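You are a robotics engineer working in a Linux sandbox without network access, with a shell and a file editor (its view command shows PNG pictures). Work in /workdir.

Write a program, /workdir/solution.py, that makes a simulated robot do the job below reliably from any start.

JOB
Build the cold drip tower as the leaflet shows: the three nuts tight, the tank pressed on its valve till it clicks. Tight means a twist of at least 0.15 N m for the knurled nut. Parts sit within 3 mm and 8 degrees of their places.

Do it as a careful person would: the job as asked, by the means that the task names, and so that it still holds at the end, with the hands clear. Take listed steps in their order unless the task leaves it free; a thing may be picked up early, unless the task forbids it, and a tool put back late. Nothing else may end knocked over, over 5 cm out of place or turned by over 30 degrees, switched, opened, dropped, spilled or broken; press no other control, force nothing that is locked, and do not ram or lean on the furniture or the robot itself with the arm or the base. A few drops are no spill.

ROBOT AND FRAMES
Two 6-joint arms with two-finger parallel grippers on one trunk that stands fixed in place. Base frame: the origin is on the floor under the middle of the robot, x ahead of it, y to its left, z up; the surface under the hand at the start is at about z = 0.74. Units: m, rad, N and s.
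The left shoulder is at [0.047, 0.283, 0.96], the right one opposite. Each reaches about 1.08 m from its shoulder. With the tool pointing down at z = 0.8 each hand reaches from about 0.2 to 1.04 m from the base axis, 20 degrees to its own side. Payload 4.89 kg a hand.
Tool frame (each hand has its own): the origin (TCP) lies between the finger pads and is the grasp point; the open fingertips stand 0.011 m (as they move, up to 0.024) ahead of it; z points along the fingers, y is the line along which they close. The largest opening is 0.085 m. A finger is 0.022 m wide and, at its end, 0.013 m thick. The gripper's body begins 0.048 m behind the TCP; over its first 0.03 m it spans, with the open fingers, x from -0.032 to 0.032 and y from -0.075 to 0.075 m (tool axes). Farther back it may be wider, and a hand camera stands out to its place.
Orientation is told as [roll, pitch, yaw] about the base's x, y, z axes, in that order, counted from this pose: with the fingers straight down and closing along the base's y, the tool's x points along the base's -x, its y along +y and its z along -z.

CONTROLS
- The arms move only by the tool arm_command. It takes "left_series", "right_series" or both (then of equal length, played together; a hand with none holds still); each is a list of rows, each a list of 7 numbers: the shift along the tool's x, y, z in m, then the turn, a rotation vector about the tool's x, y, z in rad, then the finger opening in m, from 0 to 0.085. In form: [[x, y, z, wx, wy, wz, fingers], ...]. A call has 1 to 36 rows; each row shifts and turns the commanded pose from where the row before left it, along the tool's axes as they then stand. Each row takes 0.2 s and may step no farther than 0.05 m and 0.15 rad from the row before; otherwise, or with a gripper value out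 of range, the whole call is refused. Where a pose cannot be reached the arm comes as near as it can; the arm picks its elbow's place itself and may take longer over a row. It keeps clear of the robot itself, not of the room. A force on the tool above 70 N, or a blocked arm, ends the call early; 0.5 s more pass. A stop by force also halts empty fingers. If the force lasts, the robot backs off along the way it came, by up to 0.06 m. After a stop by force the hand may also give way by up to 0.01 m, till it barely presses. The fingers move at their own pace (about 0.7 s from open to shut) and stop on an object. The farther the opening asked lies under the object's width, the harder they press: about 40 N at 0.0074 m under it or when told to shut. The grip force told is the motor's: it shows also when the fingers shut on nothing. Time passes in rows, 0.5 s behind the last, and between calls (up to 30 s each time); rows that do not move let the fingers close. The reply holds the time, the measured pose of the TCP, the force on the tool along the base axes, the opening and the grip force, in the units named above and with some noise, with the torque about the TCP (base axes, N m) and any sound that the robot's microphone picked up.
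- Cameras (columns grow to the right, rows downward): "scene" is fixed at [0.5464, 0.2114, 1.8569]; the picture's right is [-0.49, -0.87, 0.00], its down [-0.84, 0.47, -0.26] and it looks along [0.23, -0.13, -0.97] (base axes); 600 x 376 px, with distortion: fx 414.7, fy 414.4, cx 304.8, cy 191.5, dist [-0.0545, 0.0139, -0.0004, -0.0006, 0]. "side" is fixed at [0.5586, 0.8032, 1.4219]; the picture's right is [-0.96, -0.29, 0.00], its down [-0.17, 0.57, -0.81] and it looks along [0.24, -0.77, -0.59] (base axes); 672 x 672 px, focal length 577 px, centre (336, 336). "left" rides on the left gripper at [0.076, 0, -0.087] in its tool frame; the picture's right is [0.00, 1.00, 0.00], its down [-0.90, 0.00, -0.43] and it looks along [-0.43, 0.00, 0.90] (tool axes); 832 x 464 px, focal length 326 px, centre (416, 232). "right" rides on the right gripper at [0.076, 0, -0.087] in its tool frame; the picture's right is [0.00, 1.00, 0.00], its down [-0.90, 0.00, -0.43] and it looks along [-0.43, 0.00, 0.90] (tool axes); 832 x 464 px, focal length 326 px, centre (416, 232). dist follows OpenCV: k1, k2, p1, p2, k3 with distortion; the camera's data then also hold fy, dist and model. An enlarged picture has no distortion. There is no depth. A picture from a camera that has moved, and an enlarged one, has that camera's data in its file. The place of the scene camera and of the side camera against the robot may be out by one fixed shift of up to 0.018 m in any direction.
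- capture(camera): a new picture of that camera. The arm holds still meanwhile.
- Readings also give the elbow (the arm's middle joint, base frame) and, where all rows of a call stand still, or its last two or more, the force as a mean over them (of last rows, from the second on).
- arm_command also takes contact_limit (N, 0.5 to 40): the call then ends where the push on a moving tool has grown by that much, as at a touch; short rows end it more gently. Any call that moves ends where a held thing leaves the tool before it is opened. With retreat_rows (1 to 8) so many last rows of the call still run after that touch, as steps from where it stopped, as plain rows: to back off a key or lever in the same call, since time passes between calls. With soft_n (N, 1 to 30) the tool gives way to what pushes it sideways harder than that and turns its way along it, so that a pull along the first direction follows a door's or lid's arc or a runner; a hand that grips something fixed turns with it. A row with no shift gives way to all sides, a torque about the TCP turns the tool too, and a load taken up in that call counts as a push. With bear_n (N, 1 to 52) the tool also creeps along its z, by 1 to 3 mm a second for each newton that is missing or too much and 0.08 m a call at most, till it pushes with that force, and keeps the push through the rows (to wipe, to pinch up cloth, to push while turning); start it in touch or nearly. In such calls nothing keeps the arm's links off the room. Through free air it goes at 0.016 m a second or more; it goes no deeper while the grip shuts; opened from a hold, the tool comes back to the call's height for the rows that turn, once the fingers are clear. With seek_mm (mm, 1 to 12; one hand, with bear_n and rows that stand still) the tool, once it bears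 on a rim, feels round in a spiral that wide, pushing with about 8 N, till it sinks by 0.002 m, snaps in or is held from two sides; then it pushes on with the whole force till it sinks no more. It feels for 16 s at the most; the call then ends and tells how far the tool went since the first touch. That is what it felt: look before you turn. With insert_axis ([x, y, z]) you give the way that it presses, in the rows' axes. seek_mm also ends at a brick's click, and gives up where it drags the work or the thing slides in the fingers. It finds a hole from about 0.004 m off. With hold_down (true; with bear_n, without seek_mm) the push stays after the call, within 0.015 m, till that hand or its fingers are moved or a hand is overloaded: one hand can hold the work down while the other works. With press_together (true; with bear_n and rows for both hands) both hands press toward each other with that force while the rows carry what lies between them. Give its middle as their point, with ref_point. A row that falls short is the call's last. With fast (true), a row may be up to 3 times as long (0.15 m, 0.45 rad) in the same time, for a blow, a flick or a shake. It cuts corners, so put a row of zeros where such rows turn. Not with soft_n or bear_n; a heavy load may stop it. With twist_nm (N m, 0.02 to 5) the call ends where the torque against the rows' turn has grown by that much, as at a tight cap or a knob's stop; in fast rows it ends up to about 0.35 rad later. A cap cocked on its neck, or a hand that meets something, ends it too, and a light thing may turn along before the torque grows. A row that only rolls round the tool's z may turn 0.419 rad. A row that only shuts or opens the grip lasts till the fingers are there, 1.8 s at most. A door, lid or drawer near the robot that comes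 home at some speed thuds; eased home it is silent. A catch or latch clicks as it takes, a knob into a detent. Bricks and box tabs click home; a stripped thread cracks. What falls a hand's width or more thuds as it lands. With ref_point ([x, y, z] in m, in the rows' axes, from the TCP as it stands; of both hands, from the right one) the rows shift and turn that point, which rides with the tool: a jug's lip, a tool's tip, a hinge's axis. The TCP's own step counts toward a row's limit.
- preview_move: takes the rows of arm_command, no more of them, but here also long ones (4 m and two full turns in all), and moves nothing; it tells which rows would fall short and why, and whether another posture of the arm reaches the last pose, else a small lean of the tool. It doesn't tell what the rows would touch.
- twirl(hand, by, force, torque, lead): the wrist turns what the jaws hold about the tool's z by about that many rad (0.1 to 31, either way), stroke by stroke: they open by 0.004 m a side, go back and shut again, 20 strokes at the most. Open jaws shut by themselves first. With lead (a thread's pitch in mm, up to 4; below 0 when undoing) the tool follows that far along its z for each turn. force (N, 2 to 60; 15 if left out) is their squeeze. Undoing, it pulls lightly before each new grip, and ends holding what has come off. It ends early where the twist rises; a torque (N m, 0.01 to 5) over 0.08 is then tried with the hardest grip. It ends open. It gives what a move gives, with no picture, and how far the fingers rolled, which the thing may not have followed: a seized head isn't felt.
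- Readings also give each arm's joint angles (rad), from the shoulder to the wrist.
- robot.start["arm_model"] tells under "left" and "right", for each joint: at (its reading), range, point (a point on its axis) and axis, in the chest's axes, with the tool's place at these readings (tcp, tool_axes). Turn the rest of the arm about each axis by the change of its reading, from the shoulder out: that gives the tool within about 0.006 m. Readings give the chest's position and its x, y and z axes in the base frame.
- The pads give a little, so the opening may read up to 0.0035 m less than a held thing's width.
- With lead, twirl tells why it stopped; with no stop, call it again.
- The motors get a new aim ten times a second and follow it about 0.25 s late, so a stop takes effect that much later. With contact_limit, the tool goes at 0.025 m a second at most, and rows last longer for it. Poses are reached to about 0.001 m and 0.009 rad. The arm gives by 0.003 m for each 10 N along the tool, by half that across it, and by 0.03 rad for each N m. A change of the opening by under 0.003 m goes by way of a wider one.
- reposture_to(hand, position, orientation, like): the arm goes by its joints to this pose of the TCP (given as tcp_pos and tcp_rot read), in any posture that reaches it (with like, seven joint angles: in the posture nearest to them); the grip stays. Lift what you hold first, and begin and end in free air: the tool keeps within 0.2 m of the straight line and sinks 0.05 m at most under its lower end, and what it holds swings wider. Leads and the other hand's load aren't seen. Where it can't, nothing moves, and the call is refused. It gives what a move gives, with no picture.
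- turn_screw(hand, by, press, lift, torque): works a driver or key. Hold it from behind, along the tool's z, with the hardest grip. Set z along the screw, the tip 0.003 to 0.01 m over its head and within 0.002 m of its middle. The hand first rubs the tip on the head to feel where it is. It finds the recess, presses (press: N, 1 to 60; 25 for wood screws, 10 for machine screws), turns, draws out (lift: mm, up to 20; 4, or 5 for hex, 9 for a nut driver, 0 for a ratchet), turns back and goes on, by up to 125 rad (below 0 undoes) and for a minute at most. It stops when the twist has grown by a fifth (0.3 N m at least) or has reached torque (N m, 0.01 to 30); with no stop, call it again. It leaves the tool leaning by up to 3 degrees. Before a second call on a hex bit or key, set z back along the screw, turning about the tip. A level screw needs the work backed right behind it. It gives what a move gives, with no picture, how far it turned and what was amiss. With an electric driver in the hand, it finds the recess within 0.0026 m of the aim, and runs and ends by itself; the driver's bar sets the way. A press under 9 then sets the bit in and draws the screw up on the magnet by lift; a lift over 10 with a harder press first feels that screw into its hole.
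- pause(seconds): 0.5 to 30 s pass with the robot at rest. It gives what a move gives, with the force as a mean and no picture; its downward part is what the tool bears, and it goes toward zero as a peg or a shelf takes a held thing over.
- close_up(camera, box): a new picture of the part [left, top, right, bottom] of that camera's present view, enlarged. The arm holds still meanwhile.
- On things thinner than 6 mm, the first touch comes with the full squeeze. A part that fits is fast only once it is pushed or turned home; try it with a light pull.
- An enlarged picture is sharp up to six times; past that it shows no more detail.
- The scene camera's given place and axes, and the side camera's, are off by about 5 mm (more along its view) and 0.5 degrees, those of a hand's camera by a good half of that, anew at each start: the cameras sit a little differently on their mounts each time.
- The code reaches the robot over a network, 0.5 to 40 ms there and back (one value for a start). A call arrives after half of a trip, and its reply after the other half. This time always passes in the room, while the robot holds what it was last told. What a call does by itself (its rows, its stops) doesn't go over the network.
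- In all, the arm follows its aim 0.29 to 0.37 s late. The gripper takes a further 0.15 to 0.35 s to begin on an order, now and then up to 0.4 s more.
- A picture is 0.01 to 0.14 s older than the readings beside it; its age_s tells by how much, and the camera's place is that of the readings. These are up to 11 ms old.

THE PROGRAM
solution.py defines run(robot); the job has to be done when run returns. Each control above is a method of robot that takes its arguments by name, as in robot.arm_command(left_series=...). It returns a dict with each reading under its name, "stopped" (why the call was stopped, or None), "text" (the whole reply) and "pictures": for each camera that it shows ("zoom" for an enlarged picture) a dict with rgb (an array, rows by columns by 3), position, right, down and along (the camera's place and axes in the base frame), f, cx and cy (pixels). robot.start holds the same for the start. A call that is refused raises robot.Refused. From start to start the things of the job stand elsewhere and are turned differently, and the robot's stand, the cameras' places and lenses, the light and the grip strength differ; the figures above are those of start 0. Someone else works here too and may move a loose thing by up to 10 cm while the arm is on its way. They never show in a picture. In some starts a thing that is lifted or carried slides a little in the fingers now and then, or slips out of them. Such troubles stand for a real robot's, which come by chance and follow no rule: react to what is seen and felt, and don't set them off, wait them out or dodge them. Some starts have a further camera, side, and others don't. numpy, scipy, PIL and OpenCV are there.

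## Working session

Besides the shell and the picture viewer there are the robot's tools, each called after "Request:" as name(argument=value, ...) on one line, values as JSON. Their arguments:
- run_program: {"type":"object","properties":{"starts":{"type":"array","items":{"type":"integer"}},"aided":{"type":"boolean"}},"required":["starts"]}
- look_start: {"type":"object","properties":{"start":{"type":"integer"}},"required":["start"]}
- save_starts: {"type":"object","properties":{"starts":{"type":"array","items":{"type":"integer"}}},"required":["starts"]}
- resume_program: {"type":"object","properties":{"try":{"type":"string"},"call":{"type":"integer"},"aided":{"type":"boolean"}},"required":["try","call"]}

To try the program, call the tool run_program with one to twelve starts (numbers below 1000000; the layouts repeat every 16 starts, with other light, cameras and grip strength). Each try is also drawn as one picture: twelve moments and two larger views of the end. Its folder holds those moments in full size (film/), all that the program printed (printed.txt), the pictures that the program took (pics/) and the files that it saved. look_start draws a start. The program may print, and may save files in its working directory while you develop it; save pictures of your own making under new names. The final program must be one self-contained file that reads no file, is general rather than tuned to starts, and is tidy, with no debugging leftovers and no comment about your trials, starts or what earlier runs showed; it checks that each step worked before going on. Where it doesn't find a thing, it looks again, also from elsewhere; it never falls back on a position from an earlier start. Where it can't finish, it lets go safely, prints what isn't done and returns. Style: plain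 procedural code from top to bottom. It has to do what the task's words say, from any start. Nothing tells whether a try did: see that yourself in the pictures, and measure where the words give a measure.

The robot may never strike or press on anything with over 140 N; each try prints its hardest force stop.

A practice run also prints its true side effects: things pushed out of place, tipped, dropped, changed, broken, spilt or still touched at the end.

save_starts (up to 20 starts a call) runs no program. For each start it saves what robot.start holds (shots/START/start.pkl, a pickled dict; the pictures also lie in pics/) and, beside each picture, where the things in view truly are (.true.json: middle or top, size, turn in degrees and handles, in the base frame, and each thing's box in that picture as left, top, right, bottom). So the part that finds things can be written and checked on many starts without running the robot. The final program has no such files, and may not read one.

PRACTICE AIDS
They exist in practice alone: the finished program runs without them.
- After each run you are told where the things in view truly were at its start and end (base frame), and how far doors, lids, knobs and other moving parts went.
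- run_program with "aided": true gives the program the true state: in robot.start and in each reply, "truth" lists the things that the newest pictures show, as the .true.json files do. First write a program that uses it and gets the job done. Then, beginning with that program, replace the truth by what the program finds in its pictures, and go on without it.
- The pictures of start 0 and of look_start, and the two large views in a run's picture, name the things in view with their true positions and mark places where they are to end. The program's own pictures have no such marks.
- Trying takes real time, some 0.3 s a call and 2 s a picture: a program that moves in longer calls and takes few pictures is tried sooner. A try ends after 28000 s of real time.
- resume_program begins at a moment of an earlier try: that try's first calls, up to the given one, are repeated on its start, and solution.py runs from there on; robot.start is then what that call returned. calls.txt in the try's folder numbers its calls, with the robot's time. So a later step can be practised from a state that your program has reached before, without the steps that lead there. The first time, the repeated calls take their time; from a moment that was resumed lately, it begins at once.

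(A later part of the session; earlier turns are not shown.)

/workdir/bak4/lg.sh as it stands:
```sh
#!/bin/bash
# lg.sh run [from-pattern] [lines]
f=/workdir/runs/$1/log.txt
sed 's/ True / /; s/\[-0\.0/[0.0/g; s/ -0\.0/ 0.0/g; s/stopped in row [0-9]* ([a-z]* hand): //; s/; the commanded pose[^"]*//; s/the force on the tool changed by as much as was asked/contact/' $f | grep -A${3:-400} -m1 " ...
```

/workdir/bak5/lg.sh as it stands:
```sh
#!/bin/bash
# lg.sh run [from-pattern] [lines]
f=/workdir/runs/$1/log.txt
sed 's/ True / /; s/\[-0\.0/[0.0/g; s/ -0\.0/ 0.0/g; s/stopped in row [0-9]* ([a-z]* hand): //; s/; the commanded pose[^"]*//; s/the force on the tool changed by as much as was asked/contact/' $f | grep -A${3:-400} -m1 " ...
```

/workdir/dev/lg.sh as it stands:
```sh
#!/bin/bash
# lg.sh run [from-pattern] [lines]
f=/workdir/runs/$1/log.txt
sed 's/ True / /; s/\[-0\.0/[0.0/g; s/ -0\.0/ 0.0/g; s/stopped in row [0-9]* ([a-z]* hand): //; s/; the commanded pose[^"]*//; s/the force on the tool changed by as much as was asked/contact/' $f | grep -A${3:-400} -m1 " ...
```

Request:
run_program(starts=[224,225,226,227,228,229,230,231], aided=true)

```text
start 224: the program ran to its end; ended at 318 s after 108 calls; force stops 0; side effects: none; picture: runs/034_start224/film.png
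truly, at the start (base frame, m): tower base middle [0.834, 0.031, 0.757], turned -79.0 degrees; dark leg middle [0.91, -0.179, 0.807], turned -88.0 degrees; pale leg middle [0.848, -0.181, 0.798], turned -88.0 degrees; dark leg middle [0.914, -0.258, 0.807], turned -88.0 degrees; pale leg middle [0.852, -0.261, 0.798], turned -88.0 degrees; dark leg middle [0.917, -0.338, 0.807], turned -88.0 degrees; pale leg middle [0.855, -0.341, 0.798], turned -88.0 degrees; dark deck middle [0.875, 0.33, 0.766], turned -90.0 degrees; pale deck middle [0.725, 0.33, 0.766], turned -90.0 degrees; coffee carafe middle [0.726, -0.363, 0.783], turned -49.0 degrees; filter cup middle [1.045, -0.066, 0.773], turned -162.0 degrees; filter sieve middle [0.695, -0.001, 0.767], turned -128.0 degrees; shower plate middle [0.64, 0.092, 0.751], turned 161.0 degrees; drip valve middle [0.93, -0.461, 0.761], turned -33.0 degrees; tank lid middle [0.675, -0.27, 0.756], turned 45.0 degrees; knurled nut middle [0.827, 0.209, 0.753], turned 39.0 degrees
truly, at the end (base frame, m): tower base middle [0.834, 0.031, 0.757], turned -79.0 degrees; dark leg middle [0.91, -0.179, 0.807], turned -88.0 degrees; pale leg middle [0.848, -0.181, 0.798], turned -88.0 degrees; dark leg middle [0.914, -0.258, 0.807], turned -88.0 degrees; pale leg middle [0.852, -0.261, 0.798], turned -88.0 degrees; dark leg middle [0.917, -0.338, 0.807], turned -88.0 degrees; pale leg middle [0.855, -0.341, 0.798], turned -88.0 degrees; dark deck middle [0.875, 0.33, 0.766], turned -90.0 degrees; pale deck middle [0.725, 0.33, 0.766], turned -90.0 degrees; coffee carafe middle [0.726, -0.363, 0.783], turned -49.0 degrees; filter cup middle [1.045, -0.066, 0.773], turned -162.0 degrees; filter sieve middle [0.695, -0.001, 0.767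], turned -128.0 degrees; shower plate middle [0.64, 0.092, 0.751], turned 161.0 degrees; drip valve middle [0.93, -0.461, 0.761], turned -33.0 degrees; tank lid middle [0.675, -0.27, 0.756], turned 45.0 degrees; knurled nut middle [0.827, 0.209, 0.753], turned 39.0 degrees
Stopped: the nut is nowhere to be seen. Not in place: base, dark deck, pale deck, dark leg, dark leg, dark leg, pale leg, pale leg, pale leg, cup, carafe, tank, lid, valve, nut, nut, nut, plate, sieve

start 225: the program ran to its end; ended at 1668 s after 713 calls; force stops 0; side effects: none; picture: runs/034_start225/film.png
truly, at the start (base frame, m): tower base middle [0.842, 0.03, 0.757], turned 147.0 degrees; dark leg middle [0.928, -0.135, 0.807], turned -90.0 degrees; pale leg middle [0.866, -0.135, 0.798], turned -90.0 degrees; dark leg middle [0.928, -0.215, 0.807], turned -90.0 degrees; pale leg middle [0.866, -0.215, 0.798], turned -90.0 degrees; dark leg middle [0.928, -0.295, 0.807], turned -90.0 degrees; pale leg middle [0.866, -0.295, 0.798], turned -90.0 degrees; dark deck middle [0.875, 0.38, 0.766], turned -90.0 degrees; pale deck middle [0.725, 0.38, 0.766], turned -90.0 degrees; coffee carafe middle [1.026, -0.245, 0.778], turned -41.0 degrees; filter cup middle [0.669, -0.299, 0.778], turned 75.0 degrees; filter sieve middle [0.61, -0.095, 0.767], turned 139.0 degrees; shower plate middle [0.803, 0.19, 0.751], turned 149.0 degrees; drip valve middle [0.984, 0.01, 0.761], turned -30.0 degrees; tank lid middle [0.779, -0.304, 0.756], turned 7.0 degrees; knurled nut middle [0.971, 0.287, 0.75], turned 44.0 degrees
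truly, at the end (base frame, m): tower base middle [0.812, 0.128, 0.757], turned -90.0 degrees; dark leg middle [0.853, 0.128, 0.822], turned -92.0 degrees; pale leg middle [0.853, 0.128, 0.923], turned -95.0 degrees; dark leg middle [0.777, 0.18, 0.822], turned -92.0 degrees; pale leg middle [0.777, 0.18, 0.923], turned -94.0 degrees; dark leg middle [0.777, 0.076, 0.822], turned -90.0 degrees; pale leg middle [0.777, 0.077, 0.923], turned -89.0 degrees; dark deck middle [0.814, 0.128, 0.865], turned -90.0 degrees; pale deck middle [0.815, 0.127, 0.96], turned -90.0 degrees; coffee carafe middle [0.797, 0.128, 0.798], turned -11.0 degrees; filter cup middle [0.796, 0.128, 0.878], turned 105.0 degrees; filter sieve middle [0.796, 0.129, 0.876], turned 157.0 degrees; shower plate middle [0.796, 0.128, 0.916], turned 135.0 degrees; drip valve middle [0.798, 0.128, 0.966], turned 15.0 degrees; tank lid middle [0.797, 0.128, 1.061], turned 37.0 degrees; knurled nut middle [0.777, 0.077, 0.973], turned 6.0 degrees
The base is in place.
The carafe is in place.
The dark leg is in place.
The dark leg is in place.
The dark leg is in place.
The dark deck is in place.
The cup is in place.
The sieve is in place.
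The plate is in place.
The pale leg is in place.
The pale leg is in place.
The pale leg is in place.
The pale deck is in place.
The nut is in place.
The nut is in place.
The nut is in place.
The valve is in place.
The tank is in place.
The lid is in place.

start 226: the program ran to its end; ended at 1600 s after 683 calls; force stops 0; side effects: none; picture: runs/034_start226/film.png
truly, at the start (base frame, m): tower base middle [0.858, 0.033, 0.757], turned -50.0 degrees; dark leg middle [0.928, -0.185, 0.807], turned -90.0 degrees; pale leg middle [0.866, -0.185, 0.798], turned -90.0 degrees; dark leg middle [0.928, -0.265, 0.807], turned -90.0 degrees; pale leg middle [0.866, -0.265, 0.798], turned -90.0 degrees; dark leg middle [0.928, -0.345, 0.807], turned -90.0 degrees; pale leg middle [0.866, -0.345, 0.798], turned -90.0 degrees; dark deck middle [0.894, 0.325, 0.766], turned -89.0 degrees; pale deck middle [0.745, 0.322, 0.766], turned -89.0 degrees; coffee carafe middle [0.785, -0.353, 0.783], turned -90.0 degrees; filter cup middle [1.099, -0.274, 0.773], turned -12.0 degrees; filter sieve middle [0.814, -0.497, 0.767], turned -57.0 degrees; shower plate middle [0.683, 0.087, 0.751], turned 160.0 degrees; drip valve middle [0.67, -0.094, 0.761], turned 133.0 degrees; tank lid middle [0.724, -0.25, 0.756], turned 37.0 degrees; knurled nut middle [0.68, -0.003, 0.748], turned 11.0 degrees
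truly, at the end (base frame, m): tower base middle [0.788, 0.068, 0.757], turned -90.0 degrees; dark leg middle [0.828, 0.068, 0.822], turned -93.0 degrees; pale leg middle [0.828, 0.068, 0.923], turned -97.0 degrees; dark leg middle [0.752, 0.12, 0.822], turned -94.0 degrees; pale leg middle [0.752, 0.12, 0.923], turned -97.0 degrees; dark leg middle [0.753, 0.016, 0.822], turned -93.0 degrees; pale leg middle [0.753, 0.016, 0.924], turned -97.0 degrees; dark deck middle [0.79, 0.068, 0.865], turned -90.0 degrees; pale deck middle [0.79, 0.068, 0.96], turned -89.0 degrees; coffee carafe middle [0.773, 0.068, 0.798], turned -56.0 degrees; filter cup middle [0.772, 0.068, 0.878], turned 6.0 degrees; filter sieve middle [0.771, 0.068, 0.876], turned -15.0 degrees; shower plate middle [0.771, 0.069, 0.916], turned 160.0 degrees; drip valve middle [0.773, 0.068, 0.966], turned 150.0 degrees; tank lid middle [0.772, 0.068, 1.061], turned 69.0 degrees; knurled nut middle [0.752, 0.12, 0.973], turned -26.0 degrees
The base is in place.
The carafe is in place.
The dark leg is in place.
The dark leg is in place.
The dark leg is in place.
The dark deck is in place.
The cup is in place.
The sieve is in place.
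The plate is in place.
The pale leg is in place.
The pale leg is in place.
The pale leg is in place.
The pale deck is in place.
The nut is in place.
The nut is in place.
The nut is in place.
The valve is in place.
The tank is in place.
The lid is in place.

start 227: the program ran to its end; ended at 1590 s after 702 calls; force stops 0; side effects: none; picture: runs/034_start227/film.png
truly, at the start (base frame, m): tower base middle [0.842, 0.006, 0.757], turned 160.0 degrees; dark leg middle [0.928, -0.185, 0.807], turned -90.0 degrees; pale leg middle [0.866, -0.185, 0.798], turned -90.0 degrees; dark leg middle [0.928, -0.265, 0.807], turned -90.0 degrees; pale leg middle [0.866, -0.265, 0.798], turned -90.0 degrees; dark leg middle [0.928, -0.345, 0.807], turned -90.0 degrees; pale leg middle [0.866, -0.345, 0.798], turned -90.0 degrees; dark deck middle [0.875, 0.33, 0.766], turned -90.0 degrees; pale deck middle [0.725, 0.33, 0.766], turned -90.0 degrees; coffee carafe middle [0.774, -0.285, 0.783], turned 19.0 degrees; filter cup middle [1.032, -0.421, 0.773], turned 152.0 degrees; filter sieve middle [0.788, -0.505, 0.767], turned 34.0 degrees; shower plate middle [0.738, 0.207, 0.756], turned 127.0 degrees; drip valve middle [0.682, -0.006, 0.761], turned -151.0 degrees; tank lid middle [0.641, -0.429, 0.751], turned -149.0 degrees; knurled nut middle [0.798, 0.142, 0.748], turned -89.0 degrees
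truly, at the end (base frame, m): tower base middle [0.788, 0.068, 0.757], turned -90.0 degrees; dark leg middle [0.828, 0.069, 0.822], turned -93.0 degrees; pale leg middle [0.828, 0.069, 0.924], turned -97.0 degrees; dark leg middle [0.752, 0.12, 0.822], turned -93.0 degrees; pale leg middle [0.752, 0.12, 0.923], turned -96.0 degrees; dark leg middle [0.753, 0.016, 0.822], turned -94.0 degrees; pale leg middle [0.753, 0.016, 0.923], turned -98.0 degrees; dark deck middle [0.789, 0.068, 0.865], turned -89.0 degrees; pale deck middle [0.789, 0.068, 0.96], turned -89.0 degrees; coffee carafe middle [0.773, 0.069, 0.798], turned 49.0 degrees; filter cup middle [0.771, 0.068, 0.878], turned -163.0 degrees; filter sieve middle [0.772, 0.069, 0.876], turned 128.0 degrees; shower plate middle [0.771, 0.068, 0.916], turned 143.0 degrees; drip valve middle [0.772, 0.068, 0.966], turned -176.0 degrees; tank lid middle [0.772, 0.068, 1.061], turned -102.0 degrees; knurled nut middle [0.752, 0.12, 0.973], turned -172.0 degrees
The base is in place.
The carafe is in place.
The dark leg is in place.
The dark leg is in place.
The dark leg is in place.
The dark deck is in place.
The cup is in place.
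The sieve is in place.
The plate is in place.
The pale leg is in place.
The pale leg is in place.
The pale leg is in place.
The pale deck is in place.
The nut is in place.
The nut is in place.
The nut is in place.
The valve is in place.
The tank is in place.
The lid is in place.

start 228: the program ran to its end; ended at 1663 s after 731 calls; force stops 0; side effects: none; picture: runs/034_start228/film.png
truly, at the start (base frame, m): tower base middle [0.791, 0.033, 0.757], turned -102.0 degrees; dark leg middle [0.928, -0.135, 0.807], turned -90.0 degrees; pale leg middle [0.866, -0.135, 0.798], turned -90.0 degrees; dark leg middle [0.928, -0.215, 0.807], turned -90.0 degrees; pale leg middle [0.866, -0.215, 0.798], turned -90.0 degrees; dark leg middle [0.928, -0.295, 0.807], turned -90.0 degrees; pale leg middle [0.866, -0.295, 0.798], turned -90.0 degrees; dark deck middle [0.875, 0.38, 0.766], turned -90.0 degrees; pale deck middle [0.725, 0.38, 0.766], turned -90.0 degrees; coffee carafe middle [0.86, -0.406, 0.778], turned -137.0 degrees; filter cup middle [1.064, -0.23, 0.773], turned 157.0 degrees; filter sieve middle [0.676, -0.302, 0.772], turned -152.0 degrees; shower plate middle [0.929, 0.182, 0.751], turned -67.0 degrees; drip valve middle [0.656, -0.026, 0.761], turned 44.0 degrees; tank lid middle [0.758, -0.434, 0.751], turned 83.0 degrees; knurled nut middle [1.001, 0.019, 0.748], turned -5.0 degrees
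truly, at the end (base frame, m): tower base middle [0.813, 0.127, 0.757], turned -90.0 degrees; dark leg middle [0.853, 0.128, 0.822], turned -90.0 degrees; pale leg middle [0.852, 0.128, 0.924], turned -95.0 degrees; dark leg middle [0.777, 0.179, 0.822], turned -93.0 degrees; pale leg middle [0.777, 0.179, 0.923], turned -97.0 degrees; dark leg middle [0.777, 0.075, 0.822], turned -93.0 degrees; pale leg middle [0.777, 0.075, 0.923], turned -97.0 degrees; dark deck middle [0.814, 0.127, 0.865], turned -90.0 degrees; pale deck middle [0.815, 0.127, 0.96], turned -90.0 degrees; coffee carafe middle [0.798, 0.127, 0.798], turned -91.0 degrees; filter cup middle [0.797, 0.127, 0.878], turned -173.0 degrees; filter sieve middle [0.797, 0.126, 0.876], turned -120.0 degrees; shower plate middle [0.798, 0.128, 0.917], turned 9.0 degrees; drip valve middle [0.797, 0.127, 0.966], turned 61.0 degrees; tank lid middle [0.797, 0.127, 1.061], turned 128.0 degrees; knurled nut middle [0.852, 0.128, 0.973], turned -33.0 degrees
The base is in place.
The carafe is in place.
The dark leg is in place.
The dark leg is in place.
The dark leg is in place.
The dark deck is in place.
The cup is in place.
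The sieve is in place.
The plate is in place.
The pale leg is in place.
The pale leg is in place.
The pale leg is in place.
The pale deck is in place.
The nut is in place.
The nut is in place.
The nut is in place.
The valve is in place.
The tank is in place.
The lid is in place.

start 229: the program ran to its end; ended at 1764 s after 802 calls; force stops 0; side effects: none; picture: runs/034_start229/film.png
truly, at the start (base frame, m): tower base middle [0.806, 0.043, 0.757], turned 76.0 degrees; dark leg middle [0.928, -0.185, 0.807], turned -90.0 degrees; pale leg middle [0.866, -0.185, 0.798], turned -90.0 degrees; dark leg middle [0.928, -0.265, 0.807], turned -90.0 degrees; pale leg middle [0.866, -0.265, 0.798], turned -90.0 degrees; dark leg middle [0.928, -0.345, 0.807], turned -90.0 degrees; pale leg middle [0.866, -0.345, 0.798], turned -90.0 degrees; dark deck middle [0.872, 0.324, 0.766], turned -91.0 degrees; pale deck middle [0.722, 0.328, 0.766], turned -91.0 degrees; coffee carafe middle [0.801, -0.272, 0.783], turned 42.0 degrees; filter cup middle [1.046, -0.247, 0.773], turned -84.0 degrees; filter sieve middle [0.895, -0.098, 0.767], turned -61.0 degrees; shower plate middle [0.668, 0.066, 0.751], turned -137.0 degrees; drip valve middle [0.642, -0.019, 0.761], turned 23.0 degrees; tank lid middle [0.703, -0.319, 0.756], turned -16.0 degrees; knurled nut middle [0.989, 0.026, 0.748], turned -112.0 degrees
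truly, at the end (base frame, m): tower base middle [0.787, 0.079, 0.757], turned -90.0 degrees; dark leg middle [0.827, 0.079, 0.822], turned -93.0 degrees; pale leg middle [0.827, 0.079, 0.924], turned -98.0 degrees; dark leg middle [0.752, 0.131, 0.822], turned -94.0 degrees; pale leg middle [0.752, 0.131, 0.923], turned -98.0 degrees; dark leg middle [0.752, 0.028, 0.822], turned -91.0 degrees; pale leg middle [0.752, 0.028, 0.923], turned -95.0 degrees; dark deck middle [0.789, 0.079, 0.865], turned -90.0 degrees; pale deck middle [0.789, 0.08, 0.96], turned -90.0 degrees; coffee carafe middle [0.772, 0.08, 0.798], turned 72.0 degrees; filter cup middle [0.771, 0.079, 0.878], turned -70.0 degrees; filter sieve middle [0.772, 0.078, 0.876], turned -68.0 degrees; shower plate middle [0.77, 0.079, 0.916], turned -139.0 degrees; drip valve middle [0.772, 0.08, 0.966], turned 38.0 degrees; tank lid middle [0.772, 0.08, 1.061], turned 14.0 degrees; knurled nut middle [0.752, 0.028, 0.973], turned -147.0 degrees
The base is in place.
The carafe is in place.
The dark leg is in place.
The dark leg is in place.
The dark leg is in place.
The dark deck is in place.
The cup is in place.
The sieve is in place.
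The plate is in place.
The pale leg is in place.
The pale leg is in place.
The pale leg is in place.
The pale deck is in place.
The nut is in place.
The nut is in place.
The nut is in place.
The valve is in place.
The tank is in place.
The lid is in place.

start 230: the program ran to its end; ended at 1483 s after 1061 calls; force stops 0; side effects: none; picture: runs/034_start230/film.png
truly, at the start (base frame, m): tower base middle [0.822, -0.028, 0.757], turned -78.0 degrees; dark leg middle [0.928, -0.185, 0.807], turned -90.0 degrees; pale leg middle [0.866, -0.185, 0.798], turned -90.0 degrees; dark leg middle [0.928, -0.265, 0.807], turned -90.0 degrees; pale leg middle [0.866, -0.265, 0.798], turned -90.0 degrees; dark leg middle [0.928, -0.345, 0.807], turned -90.0 degrees; pale leg middle [0.866, -0.345, 0.798], turned -90.0 degrees; dark deck middle [0.861, 0.341, 0.766], turned -90.0 degrees; pale deck middle [0.711, 0.342, 0.766], turned -90.0 degrees; coffee carafe middle [0.761, -0.3, 0.783], turned -64.0 degrees; filter cup middle [0.683, -0.078, 0.773], turned 162.0 degrees; filter sieve middle [0.815, -0.175, 0.772], turned -22.0 degrees; shower plate middle [0.662, 0.12, 0.751], turned 179.0 degrees; drip valve middle [0.734, -0.218, 0.766], turned -66.0 degrees; tank lid middle [0.718, -0.446, 0.751], turned 4.0 degrees; knurled nut middle [0.985, 0.362, 0.748], turned -12.0 degrees
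truly, at the end (base frame, m): tower base middle [0.8, 0.09, 0.757], turned -90.0 degrees; dark leg middle [0.841, 0.091, 0.822], turned -90.0 degrees; pale leg middle [0.866, -0.185, 0.798], turned -90.0 degrees; dark leg middle [0.765, 0.142, 0.822], turned -90.0 degrees; pale leg middle [0.866, -0.265, 0.798], turned -90.0 degrees; dark leg middle [0.765, 0.038, 0.822], turned -90.0 degrees; pale leg middle [0.866, -0.345, 0.798], turned -90.0 degrees; dark deck middle [0.802, 0.091, 0.865], turned -90.0 degrees; pale deck middle [0.711, 0.342, 0.766], turned -90.0 degrees; coffee carafe middle [0.785, 0.089, 0.798], turned -30.0 degrees; filter cup middle [0.786, 0.09, 0.878], turned 176.0 degrees; filter sieve middle [0.787, 0.09, 0.876], turned -10.0 degrees; shower plate middle [0.79, 0.092, 0.921], turned -150.0 degrees; drip valve middle [0.734, -0.218, 0.766], turned -66.0 degrees; tank lid middle [0.718, -0.446, 0.751], turned 4.0 degrees; knurled nut middle [0.985, 0.362, 0.748], turned -12.0 degrees
The base is in place.
The carafe is in place.
The dark leg is in place.
The dark leg is in place.
The dark leg is in place.
The dark deck is in place.
The cup is in place.
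The sieve is in place.
Stopped: the plate does not go into its place. Not in place: pale deck, pale leg, pale leg, pale leg, tank, lid, valve, nut, nut, nut, plate

start 231: the program ran to its end; ended at 1587 s after 738 calls; force stops 0; side effects: none; picture: runs/034_start231/film.png
truly, at the start (base frame, m): tower base middle [0.79, 0.099, 0.757], turned -110.0 degrees; dark leg middle [0.928, -0.085, 0.807], turned -90.0 degrees; pale leg middle [0.866, -0.085, 0.798], turned -90.0 degrees; dark leg middle [0.928, -0.165, 0.807], turned -90.0 degrees; pale leg middle [0.866, -0.165, 0.798], turned -90.0 degrees; dark leg middle [0.928, -0.245, 0.807], turned -90.0 degrees; pale leg middle [0.866, -0.245, 0.798], turned -90.0 degrees; dark deck middle [0.88, 0.437, 0.766], turned -88.0 degrees; pale deck middle [0.731, 0.433, 0.766], turned -88.0 degrees; coffee carafe middle [0.69, -0.155, 0.783], turned -69.0 degrees; filter cup middle [0.964, 0.026, 0.773], turned -50.0 degrees; filter sieve middle [0.792, -0.188, 0.772], turned 3.0 degrees; shower plate middle [0.786, 0.245, 0.751], turned 161.0 degrees; drip valve middle [0.672, -0.266, 0.766], turned -5.0 degrees; tank lid middle [0.892, -0.394, 0.751], turned -111.0 degrees; knurled nut middle [0.966, 0.239, 0.748], turned 171.0 degrees
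truly, at the end (base frame, m): tower base middle [0.752, 0.055, 0.757], turned -90.0 degrees; dark leg middle [0.792, 0.056, 0.822], turned -92.0 degrees; pale leg middle [0.792, 0.056, 0.923], turned -95.0 degrees; dark leg middle [0.716, 0.107, 0.822], turned -94.0 degrees; pale leg middle [0.716, 0.107, 0.923], turned -8.0 degrees; dark leg middle [0.717, 0.003, 0.822], turned -94.0 degrees; pale leg middle [0.717, 0.003, 0.923], turned -97.0 degrees; dark deck middle [0.754, 0.055, 0.865], turned -90.0 degrees; pale deck middle [0.753, 0.056, 0.96], turned -89.0 degrees; coffee carafe middle [0.737, 0.056, 0.798], turned -55.0 degrees; filter cup middle [0.736, 0.055, 0.878], turned -19.0 degrees; filter sieve middle [0.736, 0.055, 0.876], turned 38.0 degrees; shower plate middle [0.736, 0.056, 0.916], turned 147.0 degrees; drip valve middle [0.736, 0.056, 0.966], turned 23.0 degrees; tank lid middle [0.735, 0.057, 1.061], turned -68.0 degrees; knurled nut middle [0.792, 0.056, 0.973], turned 127.0 degrees
The base is in place.
The carafe is in place.
The dark leg is in place.
The dark leg is in place.
The dark leg is in place.
The dark deck is in place.
The cup is in place.
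The sieve is in place.
The plate is in place.
The pale leg is in place.
The pale leg is in place.
The pale leg is in place.
The pale deck is in place.
The nut is in place.
The nut is in place.
The nut is in place.
The valve is in place.
The tank is in place.
The lid is in place.
```

```bash
cd /workdir; cut -c1-250 runs/034_start224/log.txt | head -20; echo; dev/lg.sh 034_start230 "MOVE plate" 45 190
```

```text
  29 SURVEY b94 d95 p96 d96 d94 d94 p95 p95 p97 c91 c95 t92 l96 v88 n86 n86 n90 p96 s95 cpu 28 [-2.0 -2.8 -4.4 -4.5 -5.3 1.9] [-0.3 1.6 0.7 1.1 0.8 3.4]
  29 SITE [772.0 80.0 740.0] y-90.0 l0.0 ['nut'] cpu 38
  29   STATE 17 nut
  29 == MOVE nut [701.6 61.2 739.5] y0.0 l1.9 to [748.0 -196.0 745.0] y0.0 l0.0
  64   hover True n88 n92 d [1.1 -0.2 0.0] l0.0 
  76   pick True right tilt 0 w24  gap 0.0232 28.3
  79     ! right ['stopped in row 9 (right hand): the held thing left the tool; the commanded pose is now the measured one']
  79     ! travel failed right [746.9 -195.8 784.3] stopped in row 9 (right hand): the held thing left the tool; the commanded pose is now the measured one
 318 END cpu 149

 916 == MOVE plate [660.9 120.3 740.4] y-0.0 l0.1 to [783.5 89.4 904.2] y15.6 l0.0
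 926   hover p79 p77 d [-0.2 -0.2 0.0] l0.0 TRUE[1.2 -0.1 -0.4] y179 l0
 935   pick left tilt 0 w14  gap 0.0138 35.2
 942   meas24 H61 d65 d66 c55 c60 moved [0.1 -0.9 -0.1] seat moved [0.3 -0.7 0.1] off [-0.9 -0.1 20.1] y0.0 l0.7 TRUE[1.1 1.4 -0.4] y-150 l0
 948   meas25 H62 d72 d73 c62 c65 moved [1.2 0.1 -0.3] seat moved [2.3 -0.4 0.0] off [-0.8 0.7 8.2] y0.0 l1.3 TRUE[-0.3 1.0 -0.5] y-150 l1
 958   lower [0.9 -0.9 6.4] from [-0.2 -0.6 8.2] F [0.1, 0.6, 1.1] stop
 959   meas26 H61 d69 d69 c61 c64 moved [-0.7 1.2 0.4] seat moved [0.5 -0.2 -0.5] off [0.4 2.3 12.9] y0.0 l1.6 TRUE[0.0 -0.3 -1.7] y-150 l2
 962   meas27 H64 d69 d70 c66 c74 moved [-0.4 0.5 0.2] seat moved [1.4 -0.6 -0.5] off [-1.7 1.3 9.6] y0.0 l0.6 TRUE[0.7 -0.7 -2.9] y-150 l4
 966   lower [0.1 0.8 8.7] from [0.1 0.3 8.7] F [0.7, 0.1, 1.2] stop
 967   meas28 H65 d66 d66 c71 c69 moved [0.5 0.3 -0.3] seat moved [0.2 -0.2 -0.1] off [-0.2 2.2 12.3] y0.0 l0.5 TRUE[1.0 -0.4 -2.6] y-150 l4
 971   meas29 H63 d66 d66 c64 c64 moved [0.1 -0.2 0.4] seat moved [-0.1 0.1 0.0] off [0.4 0.7 9.4] y0.0 l0.9 TRUE[0.4 0.0 -3.7] y-150 l5
 976   lower [0.0 0.6 8.6] from [0.1 0.6 8.9] F [-0.8, -0.8, 0.7] stop
 977   meas30 H58 d68 d68 c68 c64 moved [0.5 -0.5 0.1] seat moved [-0.6 0.4 0.4] off [0.1 -0.8 12.2] y0.0 l2.2 TRUE[0.4 0.1 -3.9] y-150 l5
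 981   meas31 H62 d70 d70 c67 c69 moved [-0.4 0.3 -0.2] seat moved [0.8 0.1 -0.1] off [-0.5 -0.3 8.5] y0.0 l1.3 TRUE[1.1 -0.5 -3.1] y-150 l4
 985   lower [0.9 -0.8 8.7] from [0.5 -0.6 9.3] F [0.0, -0.3, 1.3] stop
 986   meas32 H61 d66 d66 c62 c65 moved [0.0 0.2 -0.1] seat moved [0.4 -0.2 -0.3] off [-0.2 -1.2 11.7] y0.0 l0.4 TRUE[0.4 -0.3 -2.9] y-150 l4
 991   meas33 H62 d60 d66 c74 c71 moved [0.0 -0.5 -0.1] seat moved [1.2 0.6 -0.5] off [-2.1 -0.5 9.2] y0.0 l1.3 TRUE[1.2 0.4 -3.0] y-150 l5
 999   lower [-1.0 0.3 8.5] from [-1.1 0.3 8.8] F [-1.0, -0.2, 0.2] stop
1000   meas34 H65 d64 d66 c62 c64 moved [0.0 -0.2 0.3] seat moved [1.2 0.2 -0.6] off [-2.1 1.1 12.8] y0.0 l1.7 TRUE[0.9 -0.3 -1.9] y-150 l3
1007   meas35 H59 d64 d64 c64 c64 moved [0.5 0.2 -0.2] seat moved [-0.3 -0.3 -0.1] off [1.8 1.2 10.0] y0.0 l0.6 TRUE[0.3 -0.2 -2.0] y-150 l3
1012   lower [1.4 0.8 10.0] from [1.2 0.7 9.5] F [0.8, 0.2, 2.2] stop
1013   meas36 H62 d67 d68 c62 c61 moved [0.0 -0.9 0.0] seat moved [0.2 0.7 -0.1] off [-0.2 -1.8 11.0] y0.0 l1.0 TRUE[1.1 1.1 -1.9] y-150 l3
1019   meas37 H61 d67 d66 c68 c68 moved [0.0 0.0 0.0] seat moved [1.6 0.7 0.1] off [-1.7 -1.9 9.9] y0.0 l0.4 TRUE[1.1 0.6 -1.9] y-150 l2
1027   lower [-1.1 -2.3 10.1] from [-0.3 -1.9 9.8] F [0.2, 0.5, 2.4] stop
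1028   meas38 H64 d63 d64 c63 c64 moved [0.1 -0.3 0.2] seat moved [-0.8 -0.5 -0.1] off [0.1 -1.9 11.5] y0.0 l0.7 TRUE[1.0 1.1 -2.4] y-150 l3
1036   meas39 H61 d65 d66 c66 c65 moved [-0.1 0.8 0.0] seat moved [0.7 -0.2 -0.3] off [-1.4 2.4 10.5] y0.0 l1.7 TRUE[0.7 1.0 -2.0] y-150 l2
1044   lower [-0.8 1.7 10.8] from [-0.4 1.4 10.0] F [0.8, 0.4, 3.0] stop
1045   meas40 H67 d62 d61 c65 c65 moved [-0.6 0.5 0.0] seat moved [-2.0 -1.6 0.7] off [0.0 3.5 10.4] y0.0 l2.3 TRUE[1.5 0.5 -2.6] y-150 l4
1045   => False plate [790.5 90.5 912.6] y31.0 l2.3 seat [0.0 3.5 10.4]
1045   STATE 622 plate
1045 == MOVE plate [790.5 90.5 912.6] y31.0 l2.3 to [676.0 -100.0 740.0] y31.0 l0.0
1053   meas41 H76 moved [0.2 -0.5 -0.5] seat moved [0.0 0.0 0.0] off [-3.6 -3.1 14.1] y0.0 l2.3 TRUE[0.6 0.1 -2.1] y-165 l4
1060   lower [0.8 0.0 0.4] from [0.0 0.3 2.0] F [0.3, 1.0, 1.1] stop
1063   meas42 p94 moved [1.2 1.5 -0.7] seat moved [0.0 0.0 0.0] off [1.2 1.5 -0.7] y0.0 l0.4 TRUE[0.8 0.5 0.7] y-164 l0
1063   => plate [677.2 -98.5 739.3] y15.8 l0.4 seat [1.2 1.5 -0.7]
1063   STATE 635 plate
1063 == MOVE plate [677.2 -98.5 739.3] y15.8 l0.4 to [790.6 87.0 902.2] y14.7 l0.0
1066   hover p87 p89 d [-0.2 0.2 0.0] l0.1 TRUE[0.9 0.2 0.7] y-164 l0
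1076   pick left tilt 0 w14  gap 0.0137 36.7
1083   meas43 H72 d62 d61 c56 c53 moved [-0.2 0.3 1.1] seat moved [0.3 0.5 1.4] off [0.3 1.4 18.8] y0.0 l2.1 TRUE[0.7 0.1 -0.4] y-151 l1
1089   meas44 H69 d64 d63 c56 c56 moved [0.0 -0.1 0.0] seat moved [-0.2 0.2 0.0] off [0.2 -0.7 9.5] y0.0 l0.8 TRUE[0.0 0.1 -1.1] y-151 l1
1095   lower [0.4 0.0 8.0] from [0.3 -0.2 8.8] F [-0.6, 0.0, 1.0] stop
1096   meas45 H66 d63 d62 c58 c57 moved [0.0 0.3 -0.2] seat moved [0.5 -0.1 -0.2] off [0.4 0.1 11.8] y0.0 l0.5 TRUE[0.3 0.3 -1.2] y-151 l2
1101   meas46 H67 d66 d67 c65 c65 moved [0.1 -0.6 0.1] seat moved [-0.5 0.0 0.1] off [1.0 -0.9 8.0] y0.0 l0.6 TRUE[0.2 0.4 -1.5] y-151 l2
1106   lower [-0.6 0.7 8.0] from [0.3 0.0 8.3] F [-0.8, -0.7, 0.1] stop
1108   meas47 H64 d68 d67 c60 c59 moved [-0.1 0.1 0.3] seat moved [0.8 0.5 -0.2] off [-1.3 0.4 13.1] y0.0 l0.2 TRUE[0.8 0.5 -1.3] y-151 l2
```

View /workdir/runs/034_start224/film.png

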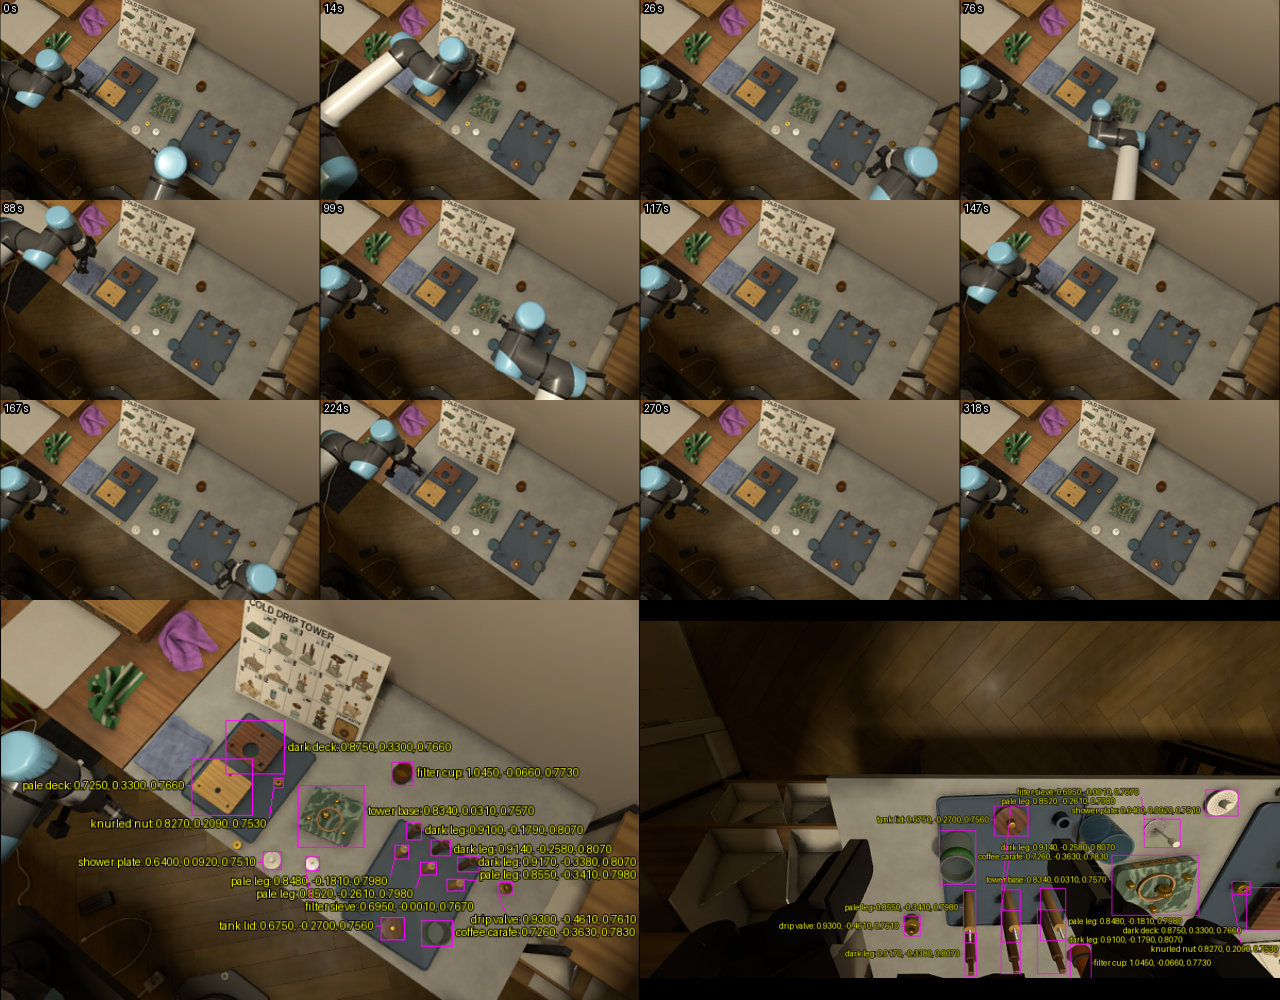

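```bash
cd /workdir; cat dev/tools.py; ls runs/034_start224/pics | tail -8; ls runs/034_start224/film; cat dev/p1_shapes.py
```

```text
import sys,json,glob,pickle,os
from PIL import Image
for f in sorted(glob.glob('/workdir/dev/p[0-8]*_*.py')): exec(open(f).read())
def loadpic(png,mount=None,hand=None):
    d=json.load(open(png[:-4]+'.json')); rgb=np.array(Image.open(png).convert('RGB'))
    R=Rotation.from_matrix(np.array([d['right'],d['down'],d['along']]).T).as_matrix()
    return dict(pose=(np.array(d['position']),R),camera=on_mount((np.array(d['position']),R),np.zeros(6) if mount is None else mount),f=d['f'],cx=d['cx'],cy=d['cy'],mount=np.zeros(6) if mount is None else mount,rgb=rgb,image=cv2.GaussianBlur(rgb.astype(np.float32),(0,0),0.7),hands=[(hand_shape(OPEN),chain((np.array(d['position']),R),inverse(CAMERA)))],hand=hand or ('left' if 'left' in png else 'right'))
def draw(pic,items,others=(),up=1):
    im=(255*(pic['rgb']/255.)**0.7).astype(np.uint8)
    im=cv2.resize(im,None,fx=up,fy=up,interpolation=cv2.INTER_CUBIC)
    for k,(shape,pose) in enumerate(items):
        pts=visible_edges(pic,shape,pose,list(others)+[it for j,it in enumerate(items) if j!=k])[0]
        if len(pts)==0: continue
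        for u,v in (project(pic,placed(pose,pts))+0.5)*up-0.5:
            cv2.circle(im,(int(u*16),int(v*16)),14,[(0,255,255),(255,0,255),(0,255,0)][k%3],-1,cv2.LINE_AA,4)
    return im
def crop(im,pic,P,half,up=1):
    u,v=(project(pic,np.array([P]))[0]*up).astype(int)
    big=np.pad(im,((half,half),(half,half),(0,0)))
    u=np.clip(u,0,im.shape[1]); v=np.clip(v,0,im.shape[0])
    return big[v:v+2*half,u:u+2*half][::-1,::-1]
def sheet(ims,cols,out='/workdir/pics/m1.png'):
    h=max(i.shape[0] for i in ims); w=max(i.shape[1] for i in ims)
    W=np.zeros((h*((len(ims)+cols-1)//cols),w*cols,3),np.uint8)
    for k,i in enumerate(ims): W[(k//cols)*h:(k//cols)*h+i.shape[0],(k%cols)*w:(k%cols)*w+i.shape[1]]=i
    Image.fromarray(W).save(out)
NAMES={'tower base':'base','coffee carafe':'carafe','filter cup':'cup','filter sieve':'sieve','shower plate':'plate','drip valve':'valve','tank lid':'lid','knurled nut':'nut'}
def true_pose(t):
    n=NAMES.get(t['name'],t['name']); yaw=np.radians(t['yaw'])
    off={'base':15.5,'dark deck':17.1,'pale deck':17.1}.get(n,0)*MM
    p=np.array([t['centre'][0],t['centre'][1],t['foot_top_z'][0]])-turn(UP*yaw)@[0,off,0]
    return n,(p,turn(UP*yaw))
def truths(s):
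    seen={}
    for f in sorted(glob.glob(f'/workdir/shots/{s%16}/pics/*.true.json')):
        for t in json.load(open(f))['things']: seen[(t['name'],tuple(t['centre']))]=t
    return [true_pose(t) for t in seen.values()]
def refine_shape(name,groups,params,iters=4):
    """groups: list of (pics,pose); params: list of lists of (prism,field) that change together"""
    shape=[list(p) for p in SHAPES[name]]; poses=[g[1] for g in groups]
    for it in range(iters):
        A=[];b=[];w=[]; n=len(params); G=len(groups)
        for gi,(pics,_) in enumerate(groups):
            pose=poses[gi]
            for pic in pics:
                eye=pic['camera'][0]; le=placed(inverse(pose),eye)
                pts,tan=model_edges(shape,le); own=np.concatenate([[k]*len(model_edges([p],le)[0]) for k,p in enumerate(shape)])
                seen=in_view(pic,placed(pose,pts),[(shape,pose)]+pic['hands'])
                if seen.sum()<5: continue
                pts,tan,own=pts[seen],tan[seen],own[seen]
                width=[0.9,0.6,0.35,0.25,0.25,0.25][it]*MM
                P,N,S=edge_profiles(pic,(pts,tan),pose,3*width); off,wt=edge_offsets(S,3*width,width)
                J=np.zeros((len(P),n+4*G)); Nl=N@pose[1]
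                for k,grp in enumerate(params):
                    for (pi,fld) in grp:
                        m=own==pi; pr=shape[pi]
                        if fld=='r':
                            flat=np.abs(tan[:,2])<0.5
                            out=np.where(flat[:,None],np.cross(tan,UP),unit((pts-[pr[1],pr[2],0])*[1,1,0]))
                            J[m,k]+=(out*Nl).sum(1)[m]
                        elif fld in('z0','z1'):
                            z=pr[6 if fld=='z0' else 7]; J[m&(np.abs(pts[:,2]-z)<1e-6),k]+=Nl[m&(np.abs(pts[:,2]-z)<1e-6),2]
                        elif fld=='x': J[m,k]+=Nl[m,0]*np.sign(pr[1])
                        elif fld=='y': J[m,k]+=Nl[m,1]
                J[:,n+4*gi:n+4*gi+3]=N; J[:,n+4*gi+3]=np.cross(P-pose[0],N)[:,2]
                A.append(J); b.append(off); w.append(wt)
        A=np.vstack(A); b=np.concatenate(b); w=np.concatenate(w)
        reg=np.diag([0.3]*n+[0.01,0.01,0.3,1e-5]*G)
        d=np.linalg.solve((A.T*w)@A+reg,(A.T*w)@b)
        for k,grp in enumerate(params):
            for pi,fld in grp:
                pr=shape[pi]
                if fld=='r': pr[3]+=d[k];pr[4]+=d[k];pr[5]=max(pr[5]+d[k],0.0002) if pr[5]>0.001 else pr[5]
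                elif fld=='x': pr[1]+=d[k]*np.sign(pr[1])
                else: pr[{'y':2,'z0':6,'z1':7}[fld]]+=d[k]
        for gi in range(G):
            e=d[n+4*gi:n+4*gi+4]; poses[gi]=(poses[gi][0]+e[:3],turn(UP*e[3])@poses[gi][1])
    print(name,'pose',np.round(poses[0][0],4))
    for p in shape: print('   ',p[0],np.round(np.array(p[1:])*1000,2))
    return shape,poses

def loadrec(run,k):
    r=pickle.load(open(f'/workdir/runs/{run}/rec{k:02d}.pkl','rb'))
    for p in r['pics']: p['rgb']=p['image']; p['image']=p['image'].astype(np.float32)
    return r
def show(p): return (255*(p['rgb']/255.)**0.7).astype(np.uint8)[::-1,::-1]
def runpic(run,name):
    V=pickle.load(open(f'/workdir/runs/{run}/survey.pkl','rb')); f=f'/workdir/runs/{run}/pics/{name}.png'
    d=json.load(open(f[:-4]+'.json')); hand=('left' if 'left' in name else 'right') if 'zoom' not in name else None
    return V,f
def drawq(pic,found,up=1):
    im=cv2.resize((255*(np.clip(pic['image'],0,255)/255.)**0.7).astype(np.uint8),None,fx=up,fy=up,interpolation=cv2.INTER_CUBIC)
    for f in found:
        for p,own,planes,w in f.marks:
            if p['image'] is not pic['image']: continue
            P=placed(f.pose,own); e=np.abs((placed(inverse(p['camera']),P)*planes).sum(1)); fine=max(1.5*pixel_size(p,f.pose[0]),0.3*MM)
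            for (u,v),good in zip((project(pic,P)+0.5)*up-0.5,(w>0.05)&(e<0.7*fine)): cv2.circle(im,(int(u*16),int(v*16)),20,(0,255,0) if good else (255,0,0),-1,cv2.LINE_AA,4)
    return im[::-1,::-1]
def rec(run,k):
    r=pickle.load(open(f'/workdir/runs/{run}/rec{k:03d}.pkl','rb'))
    for p in r['pics']: p['rgb']=cv2.imdecode(p['image'],1); p['image']=p['rgb'].astype(np.float32)
    r['job']=SimpleNamespace(things=[SimpleNamespace(name=n,shape=SHAPES[n],pose=p,hand=h) for n,p,h in r['things']]); r['thing']=r['job'].things[r['index']]
    return r
def state(run,tag,nth=0):
    n=[int(l.split()[2]) for l in open(f'/workdir/runs/{run}/log.txt') if 'STATE' in l and l.strip().endswith(tag)][nth]
    job=SimpleNamespace(**pickle.load(open(f'/workdir/runs/{run}/state{n:04d}.pkl','rb')))
    job.reply={h+'_finger_gap':job.gap[h] for h in SIDE}
    return job
124_zoom.json
124_zoom.png
126_zoom.json
126_zoom.png
129_zoom.json
129_zoom.png
130_zoom.json
130_zoom.png
00_0s.png
01_14s.png
02_26s.png
03_76s.png
04_88s.png
05_99s.png
06_117s.png
07_147s.png
08_167s.png
09_224s.png
10_270s.png
11_318s.png
# ---------------------------------------------------------------- the parts, as stacks of prisms (sizes in mm)

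SOLID, HOLE = 0, 1


def slab(half_x, half_y, corner, z0, z1, at=(0, 0), kind=SOLID):
    return (kind,) + tuple(v * MM for v in (at[0], at[1], half_x, half_y, corner, z0, z1))


def disc(radius, z0, z1, at=(0, 0), kind=SOLID):
    return slab(radius, radius, radius, z0, z1, at, kind)


POSTS = [(0, 56.1), (-52.2, -20), (52.2, -20)]
SHAPES = {
    'base': [slab(75, 67.5, 14, 2, 20, (0, 15.5)), disc(35.1, 20, 26.2), disc(30.9, 20, 26.2, kind=HOLE)]
    + [slab(4.9, 4.9, 0.3, 20, 32.6, at) for at in POSTS] + [slab(3.5, 3.5, 0.3, 34, 34, at) for at in POSTS],
    'carafe': [disc(29, 1.2, 76), disc(29.1, 52, 68), disc(26, 4, 76, kind=HOLE)],
    'dark leg': [disc(10, 0, 100), slab(5, 5, 0.3, 100, 122.6), slab(3.7, 3.7, 0.3, 124, 124)],
    'dark deck': [slab(69, 56, 11, 0, 10, (0, 17.1)), disc(23.55, 0, 10, kind=HOLE)]
    + [slab(5.5, 5.5, 0.2, 0, 10, at, HOLE) for at in POSTS],
    'cup': [disc(22.9, 0.5, 66), disc(28, 24.3, 29.3), disc(20.2, 4, 66, kind=HOLE)],
    'sieve': [disc(18.8, 0, 3.1), disc(2, 3.1, 41.7), disc(6, 41.7, 53.5)],
    'plate': [disc(18.8, 0, 5.6), disc(24.6, 5.6, 8.4), disc(6.9, 8.4, 22.2)],
    'pale leg': [disc(10, 0, 85), disc(2.9, 85, 105.5), disc(2, 107, 107)],
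    'pale deck': [slab(69, 56, 11, 0, 10, (0, 17.1)), disc(8.3, 0, 10, kind=HOLE)]
    + [disc(3.8, 0, 10, at, HOLE) for at in POSTS],
    'nut': [disc(8.3, 0, 5.8), disc(12, 5.8, 16), disc(3.6, 16, 16, kind=HOLE)],
    'valve': [disc(2, 0, 0), disc(7.7, 5, 20.4), disc(15.9, 20.4, 31.8), disc(6.9, 31.8, 41.4)],
    'tank': [disc(19, 0, 14), disc(29, 14, 78.5), disc(26, 17, 78.5, kind=HOLE)],
    'lid': [disc(24, 0, 5.8), disc(29.7, 5.8, 8.7), disc(6.9, 8.7, 22.5)],
}
ANGULAR = ('base', 'dark deck', 'pale deck', 'dark leg')


def prism_distance(prism, points):
    """Signed distance from points to one prism, in the frame of its part."""
    _, x, y, half_x, half_y, corner, z0, z1 = prism
    dx = np.abs(points[..., 0] - x) - (half_x - corner)
    dy = np.abs(points[..., 1] - y) - (half_y - corner)
    side = np.hypot(np.maximum(dx, 0), np.maximum(dy, 0)) + np.minimum(np.maximum(dx, dy), 0) - corner
    end = np.maximum(z0 - points[..., 2], points[..., 2] - z1)
    return np.hypot(np.maximum(side, 0), np.maximum(end, 0)) + np.minimum(np.maximum(side, end), 0)


def perimeter(prism):
    _, x, y, half_x, half_y, corner, _, _ = prism
    angle = (np.arange(97) + 0.5) * np.pi / 48
    way = np.stack([np.cos(angle), np.sin(angle)], 1)
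    return np.sign(way) * [half_x - corner, half_y - corner] + corner * way + [x, y]


def outline(prism):
    """Evenly spaced points round a prism, and the tangents there."""
    line = perimeter(prism)
    along = np.concatenate([[0], np.cumsum(np.linalg.norm(np.diff(line, axis=0), axis=1))])
    count = int(along[-1] / np.clip(along[-1] / 60, 1.5 * MM, 4 * MM))
    at = (np.arange(count) + 0.5) * along[-1] / count
    ahead, behind = (np.stack([np.interp(at + step, along, line[:, k]) for k in (0, 1)], 1) for step in (0.3 * MM, -0.3 * MM))
    return (ahead + behind) / 2, unit(ahead - behind)


def model_edges(shape, eye):
    """Points and tangents on the rims of a shape and on its side outlines as seen from the eye."""
    points, tangents = [], []
    for prism in shape:
        kind, x, y, _, _, _, z0, z1 = prism
        rim, way = outline(prism)
        for z in {z0, z1}:
            points.append(np.column_stack([rim, np.full(len(rim), z)]))
            tangents.append(np.column_stack([way, np.zeros(len(rim))]))
        if kind != HOLE and z1 - z0 > 3 * MM and prism_distance(prism, np.array([eye[0], eye[1], z0 + MM])) > 5 * MM:
            line = perimeter(prism)
            bearing = wrap(np.arctan2(line[:, 1] - eye[1], line[:, 0] - eye[0]) - np.arctan2(y - eye[1], x - eye[0]))
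            heights = np.arange(z0 + MM, z1 - 0.5 * MM, np.clip((z1 - z0) / 12, MM, 3 * MM))
            for corner in line[[bearing.argmin(), bearing.argmax()]]:
                points.append(np.column_stack([np.tile(corner, (len(heights), 1)), heights]))
                tangents.append(np.tile(UP, (len(heights), 1)))
    return np.vstack(points), np.vstack(tangents)


def bounds(shape):
    """A box round a shape."""
    return (SOLID, 0, 0, max(abs(p[1]) + p[3] for p in shape), max(abs(p[2]) + p[4] for p in shape), 0,
            min(p[6] for p in shape), max(p[7] for p in shape))


def middle_of(thing):
    return UP * bounds(thing.shape)[7] / 2


def resting(thing, lean, yaw):
    """The pose of a part that rests with this lean on a floor through the origin."""
    height = max(prism[3] * np.sin(lean) - z * np.cos(lean) for prism in thing.shape for z in prism[6:])
    return UP * height, turn(UP * yaw) @ turn([0, lean, 0])


def box_crossing(prism, points, rays):
    """At what shares of their lengths the rays from the points enter and leave the box round a prism."""
    _, x, y, half_x, half_y, _, z0, z1 = prism
    ends = (np.array([[[x - half_x, y - half_y, z0]], [[x + half_x, y + half_y, z1]]]) - points) / (rays + 1e-12)
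    return np.maximum(ends.min(0).max(1), 0.003), np.minimum(ends.max(0).min(1), 1)


def hidden(points, eye, shape, pose):
    """Which of the points the shape hides from the eye."""
    points, eye = placed(inverse(pose), points), placed(inverse(pose), eye)
    rays, result = eye - points, np.zeros(len(points), bool)
    if np.less(*box_crossing(bounds(shape), points, rays)).any():
        for k, prism in enumerate(shape):
            enter, leave = box_crossing(prism, points, rays)
            through = (enter < leave) & ~result
            if prism[0] == SOLID and through.any():
                samples = points[through, None] + rays[through, None] * np.linspace(enter[through], leave[through], 12).T[..., None]
                inside = prism_distance(prism, samples) < -0.1 * MM
                for hole in shape[k:]:
                    if hole[0] == HOLE:
                        inside &= prism_distance(hole, samples) > 0.1 * MM
                result[through] = inside.any(1)
    return result
```

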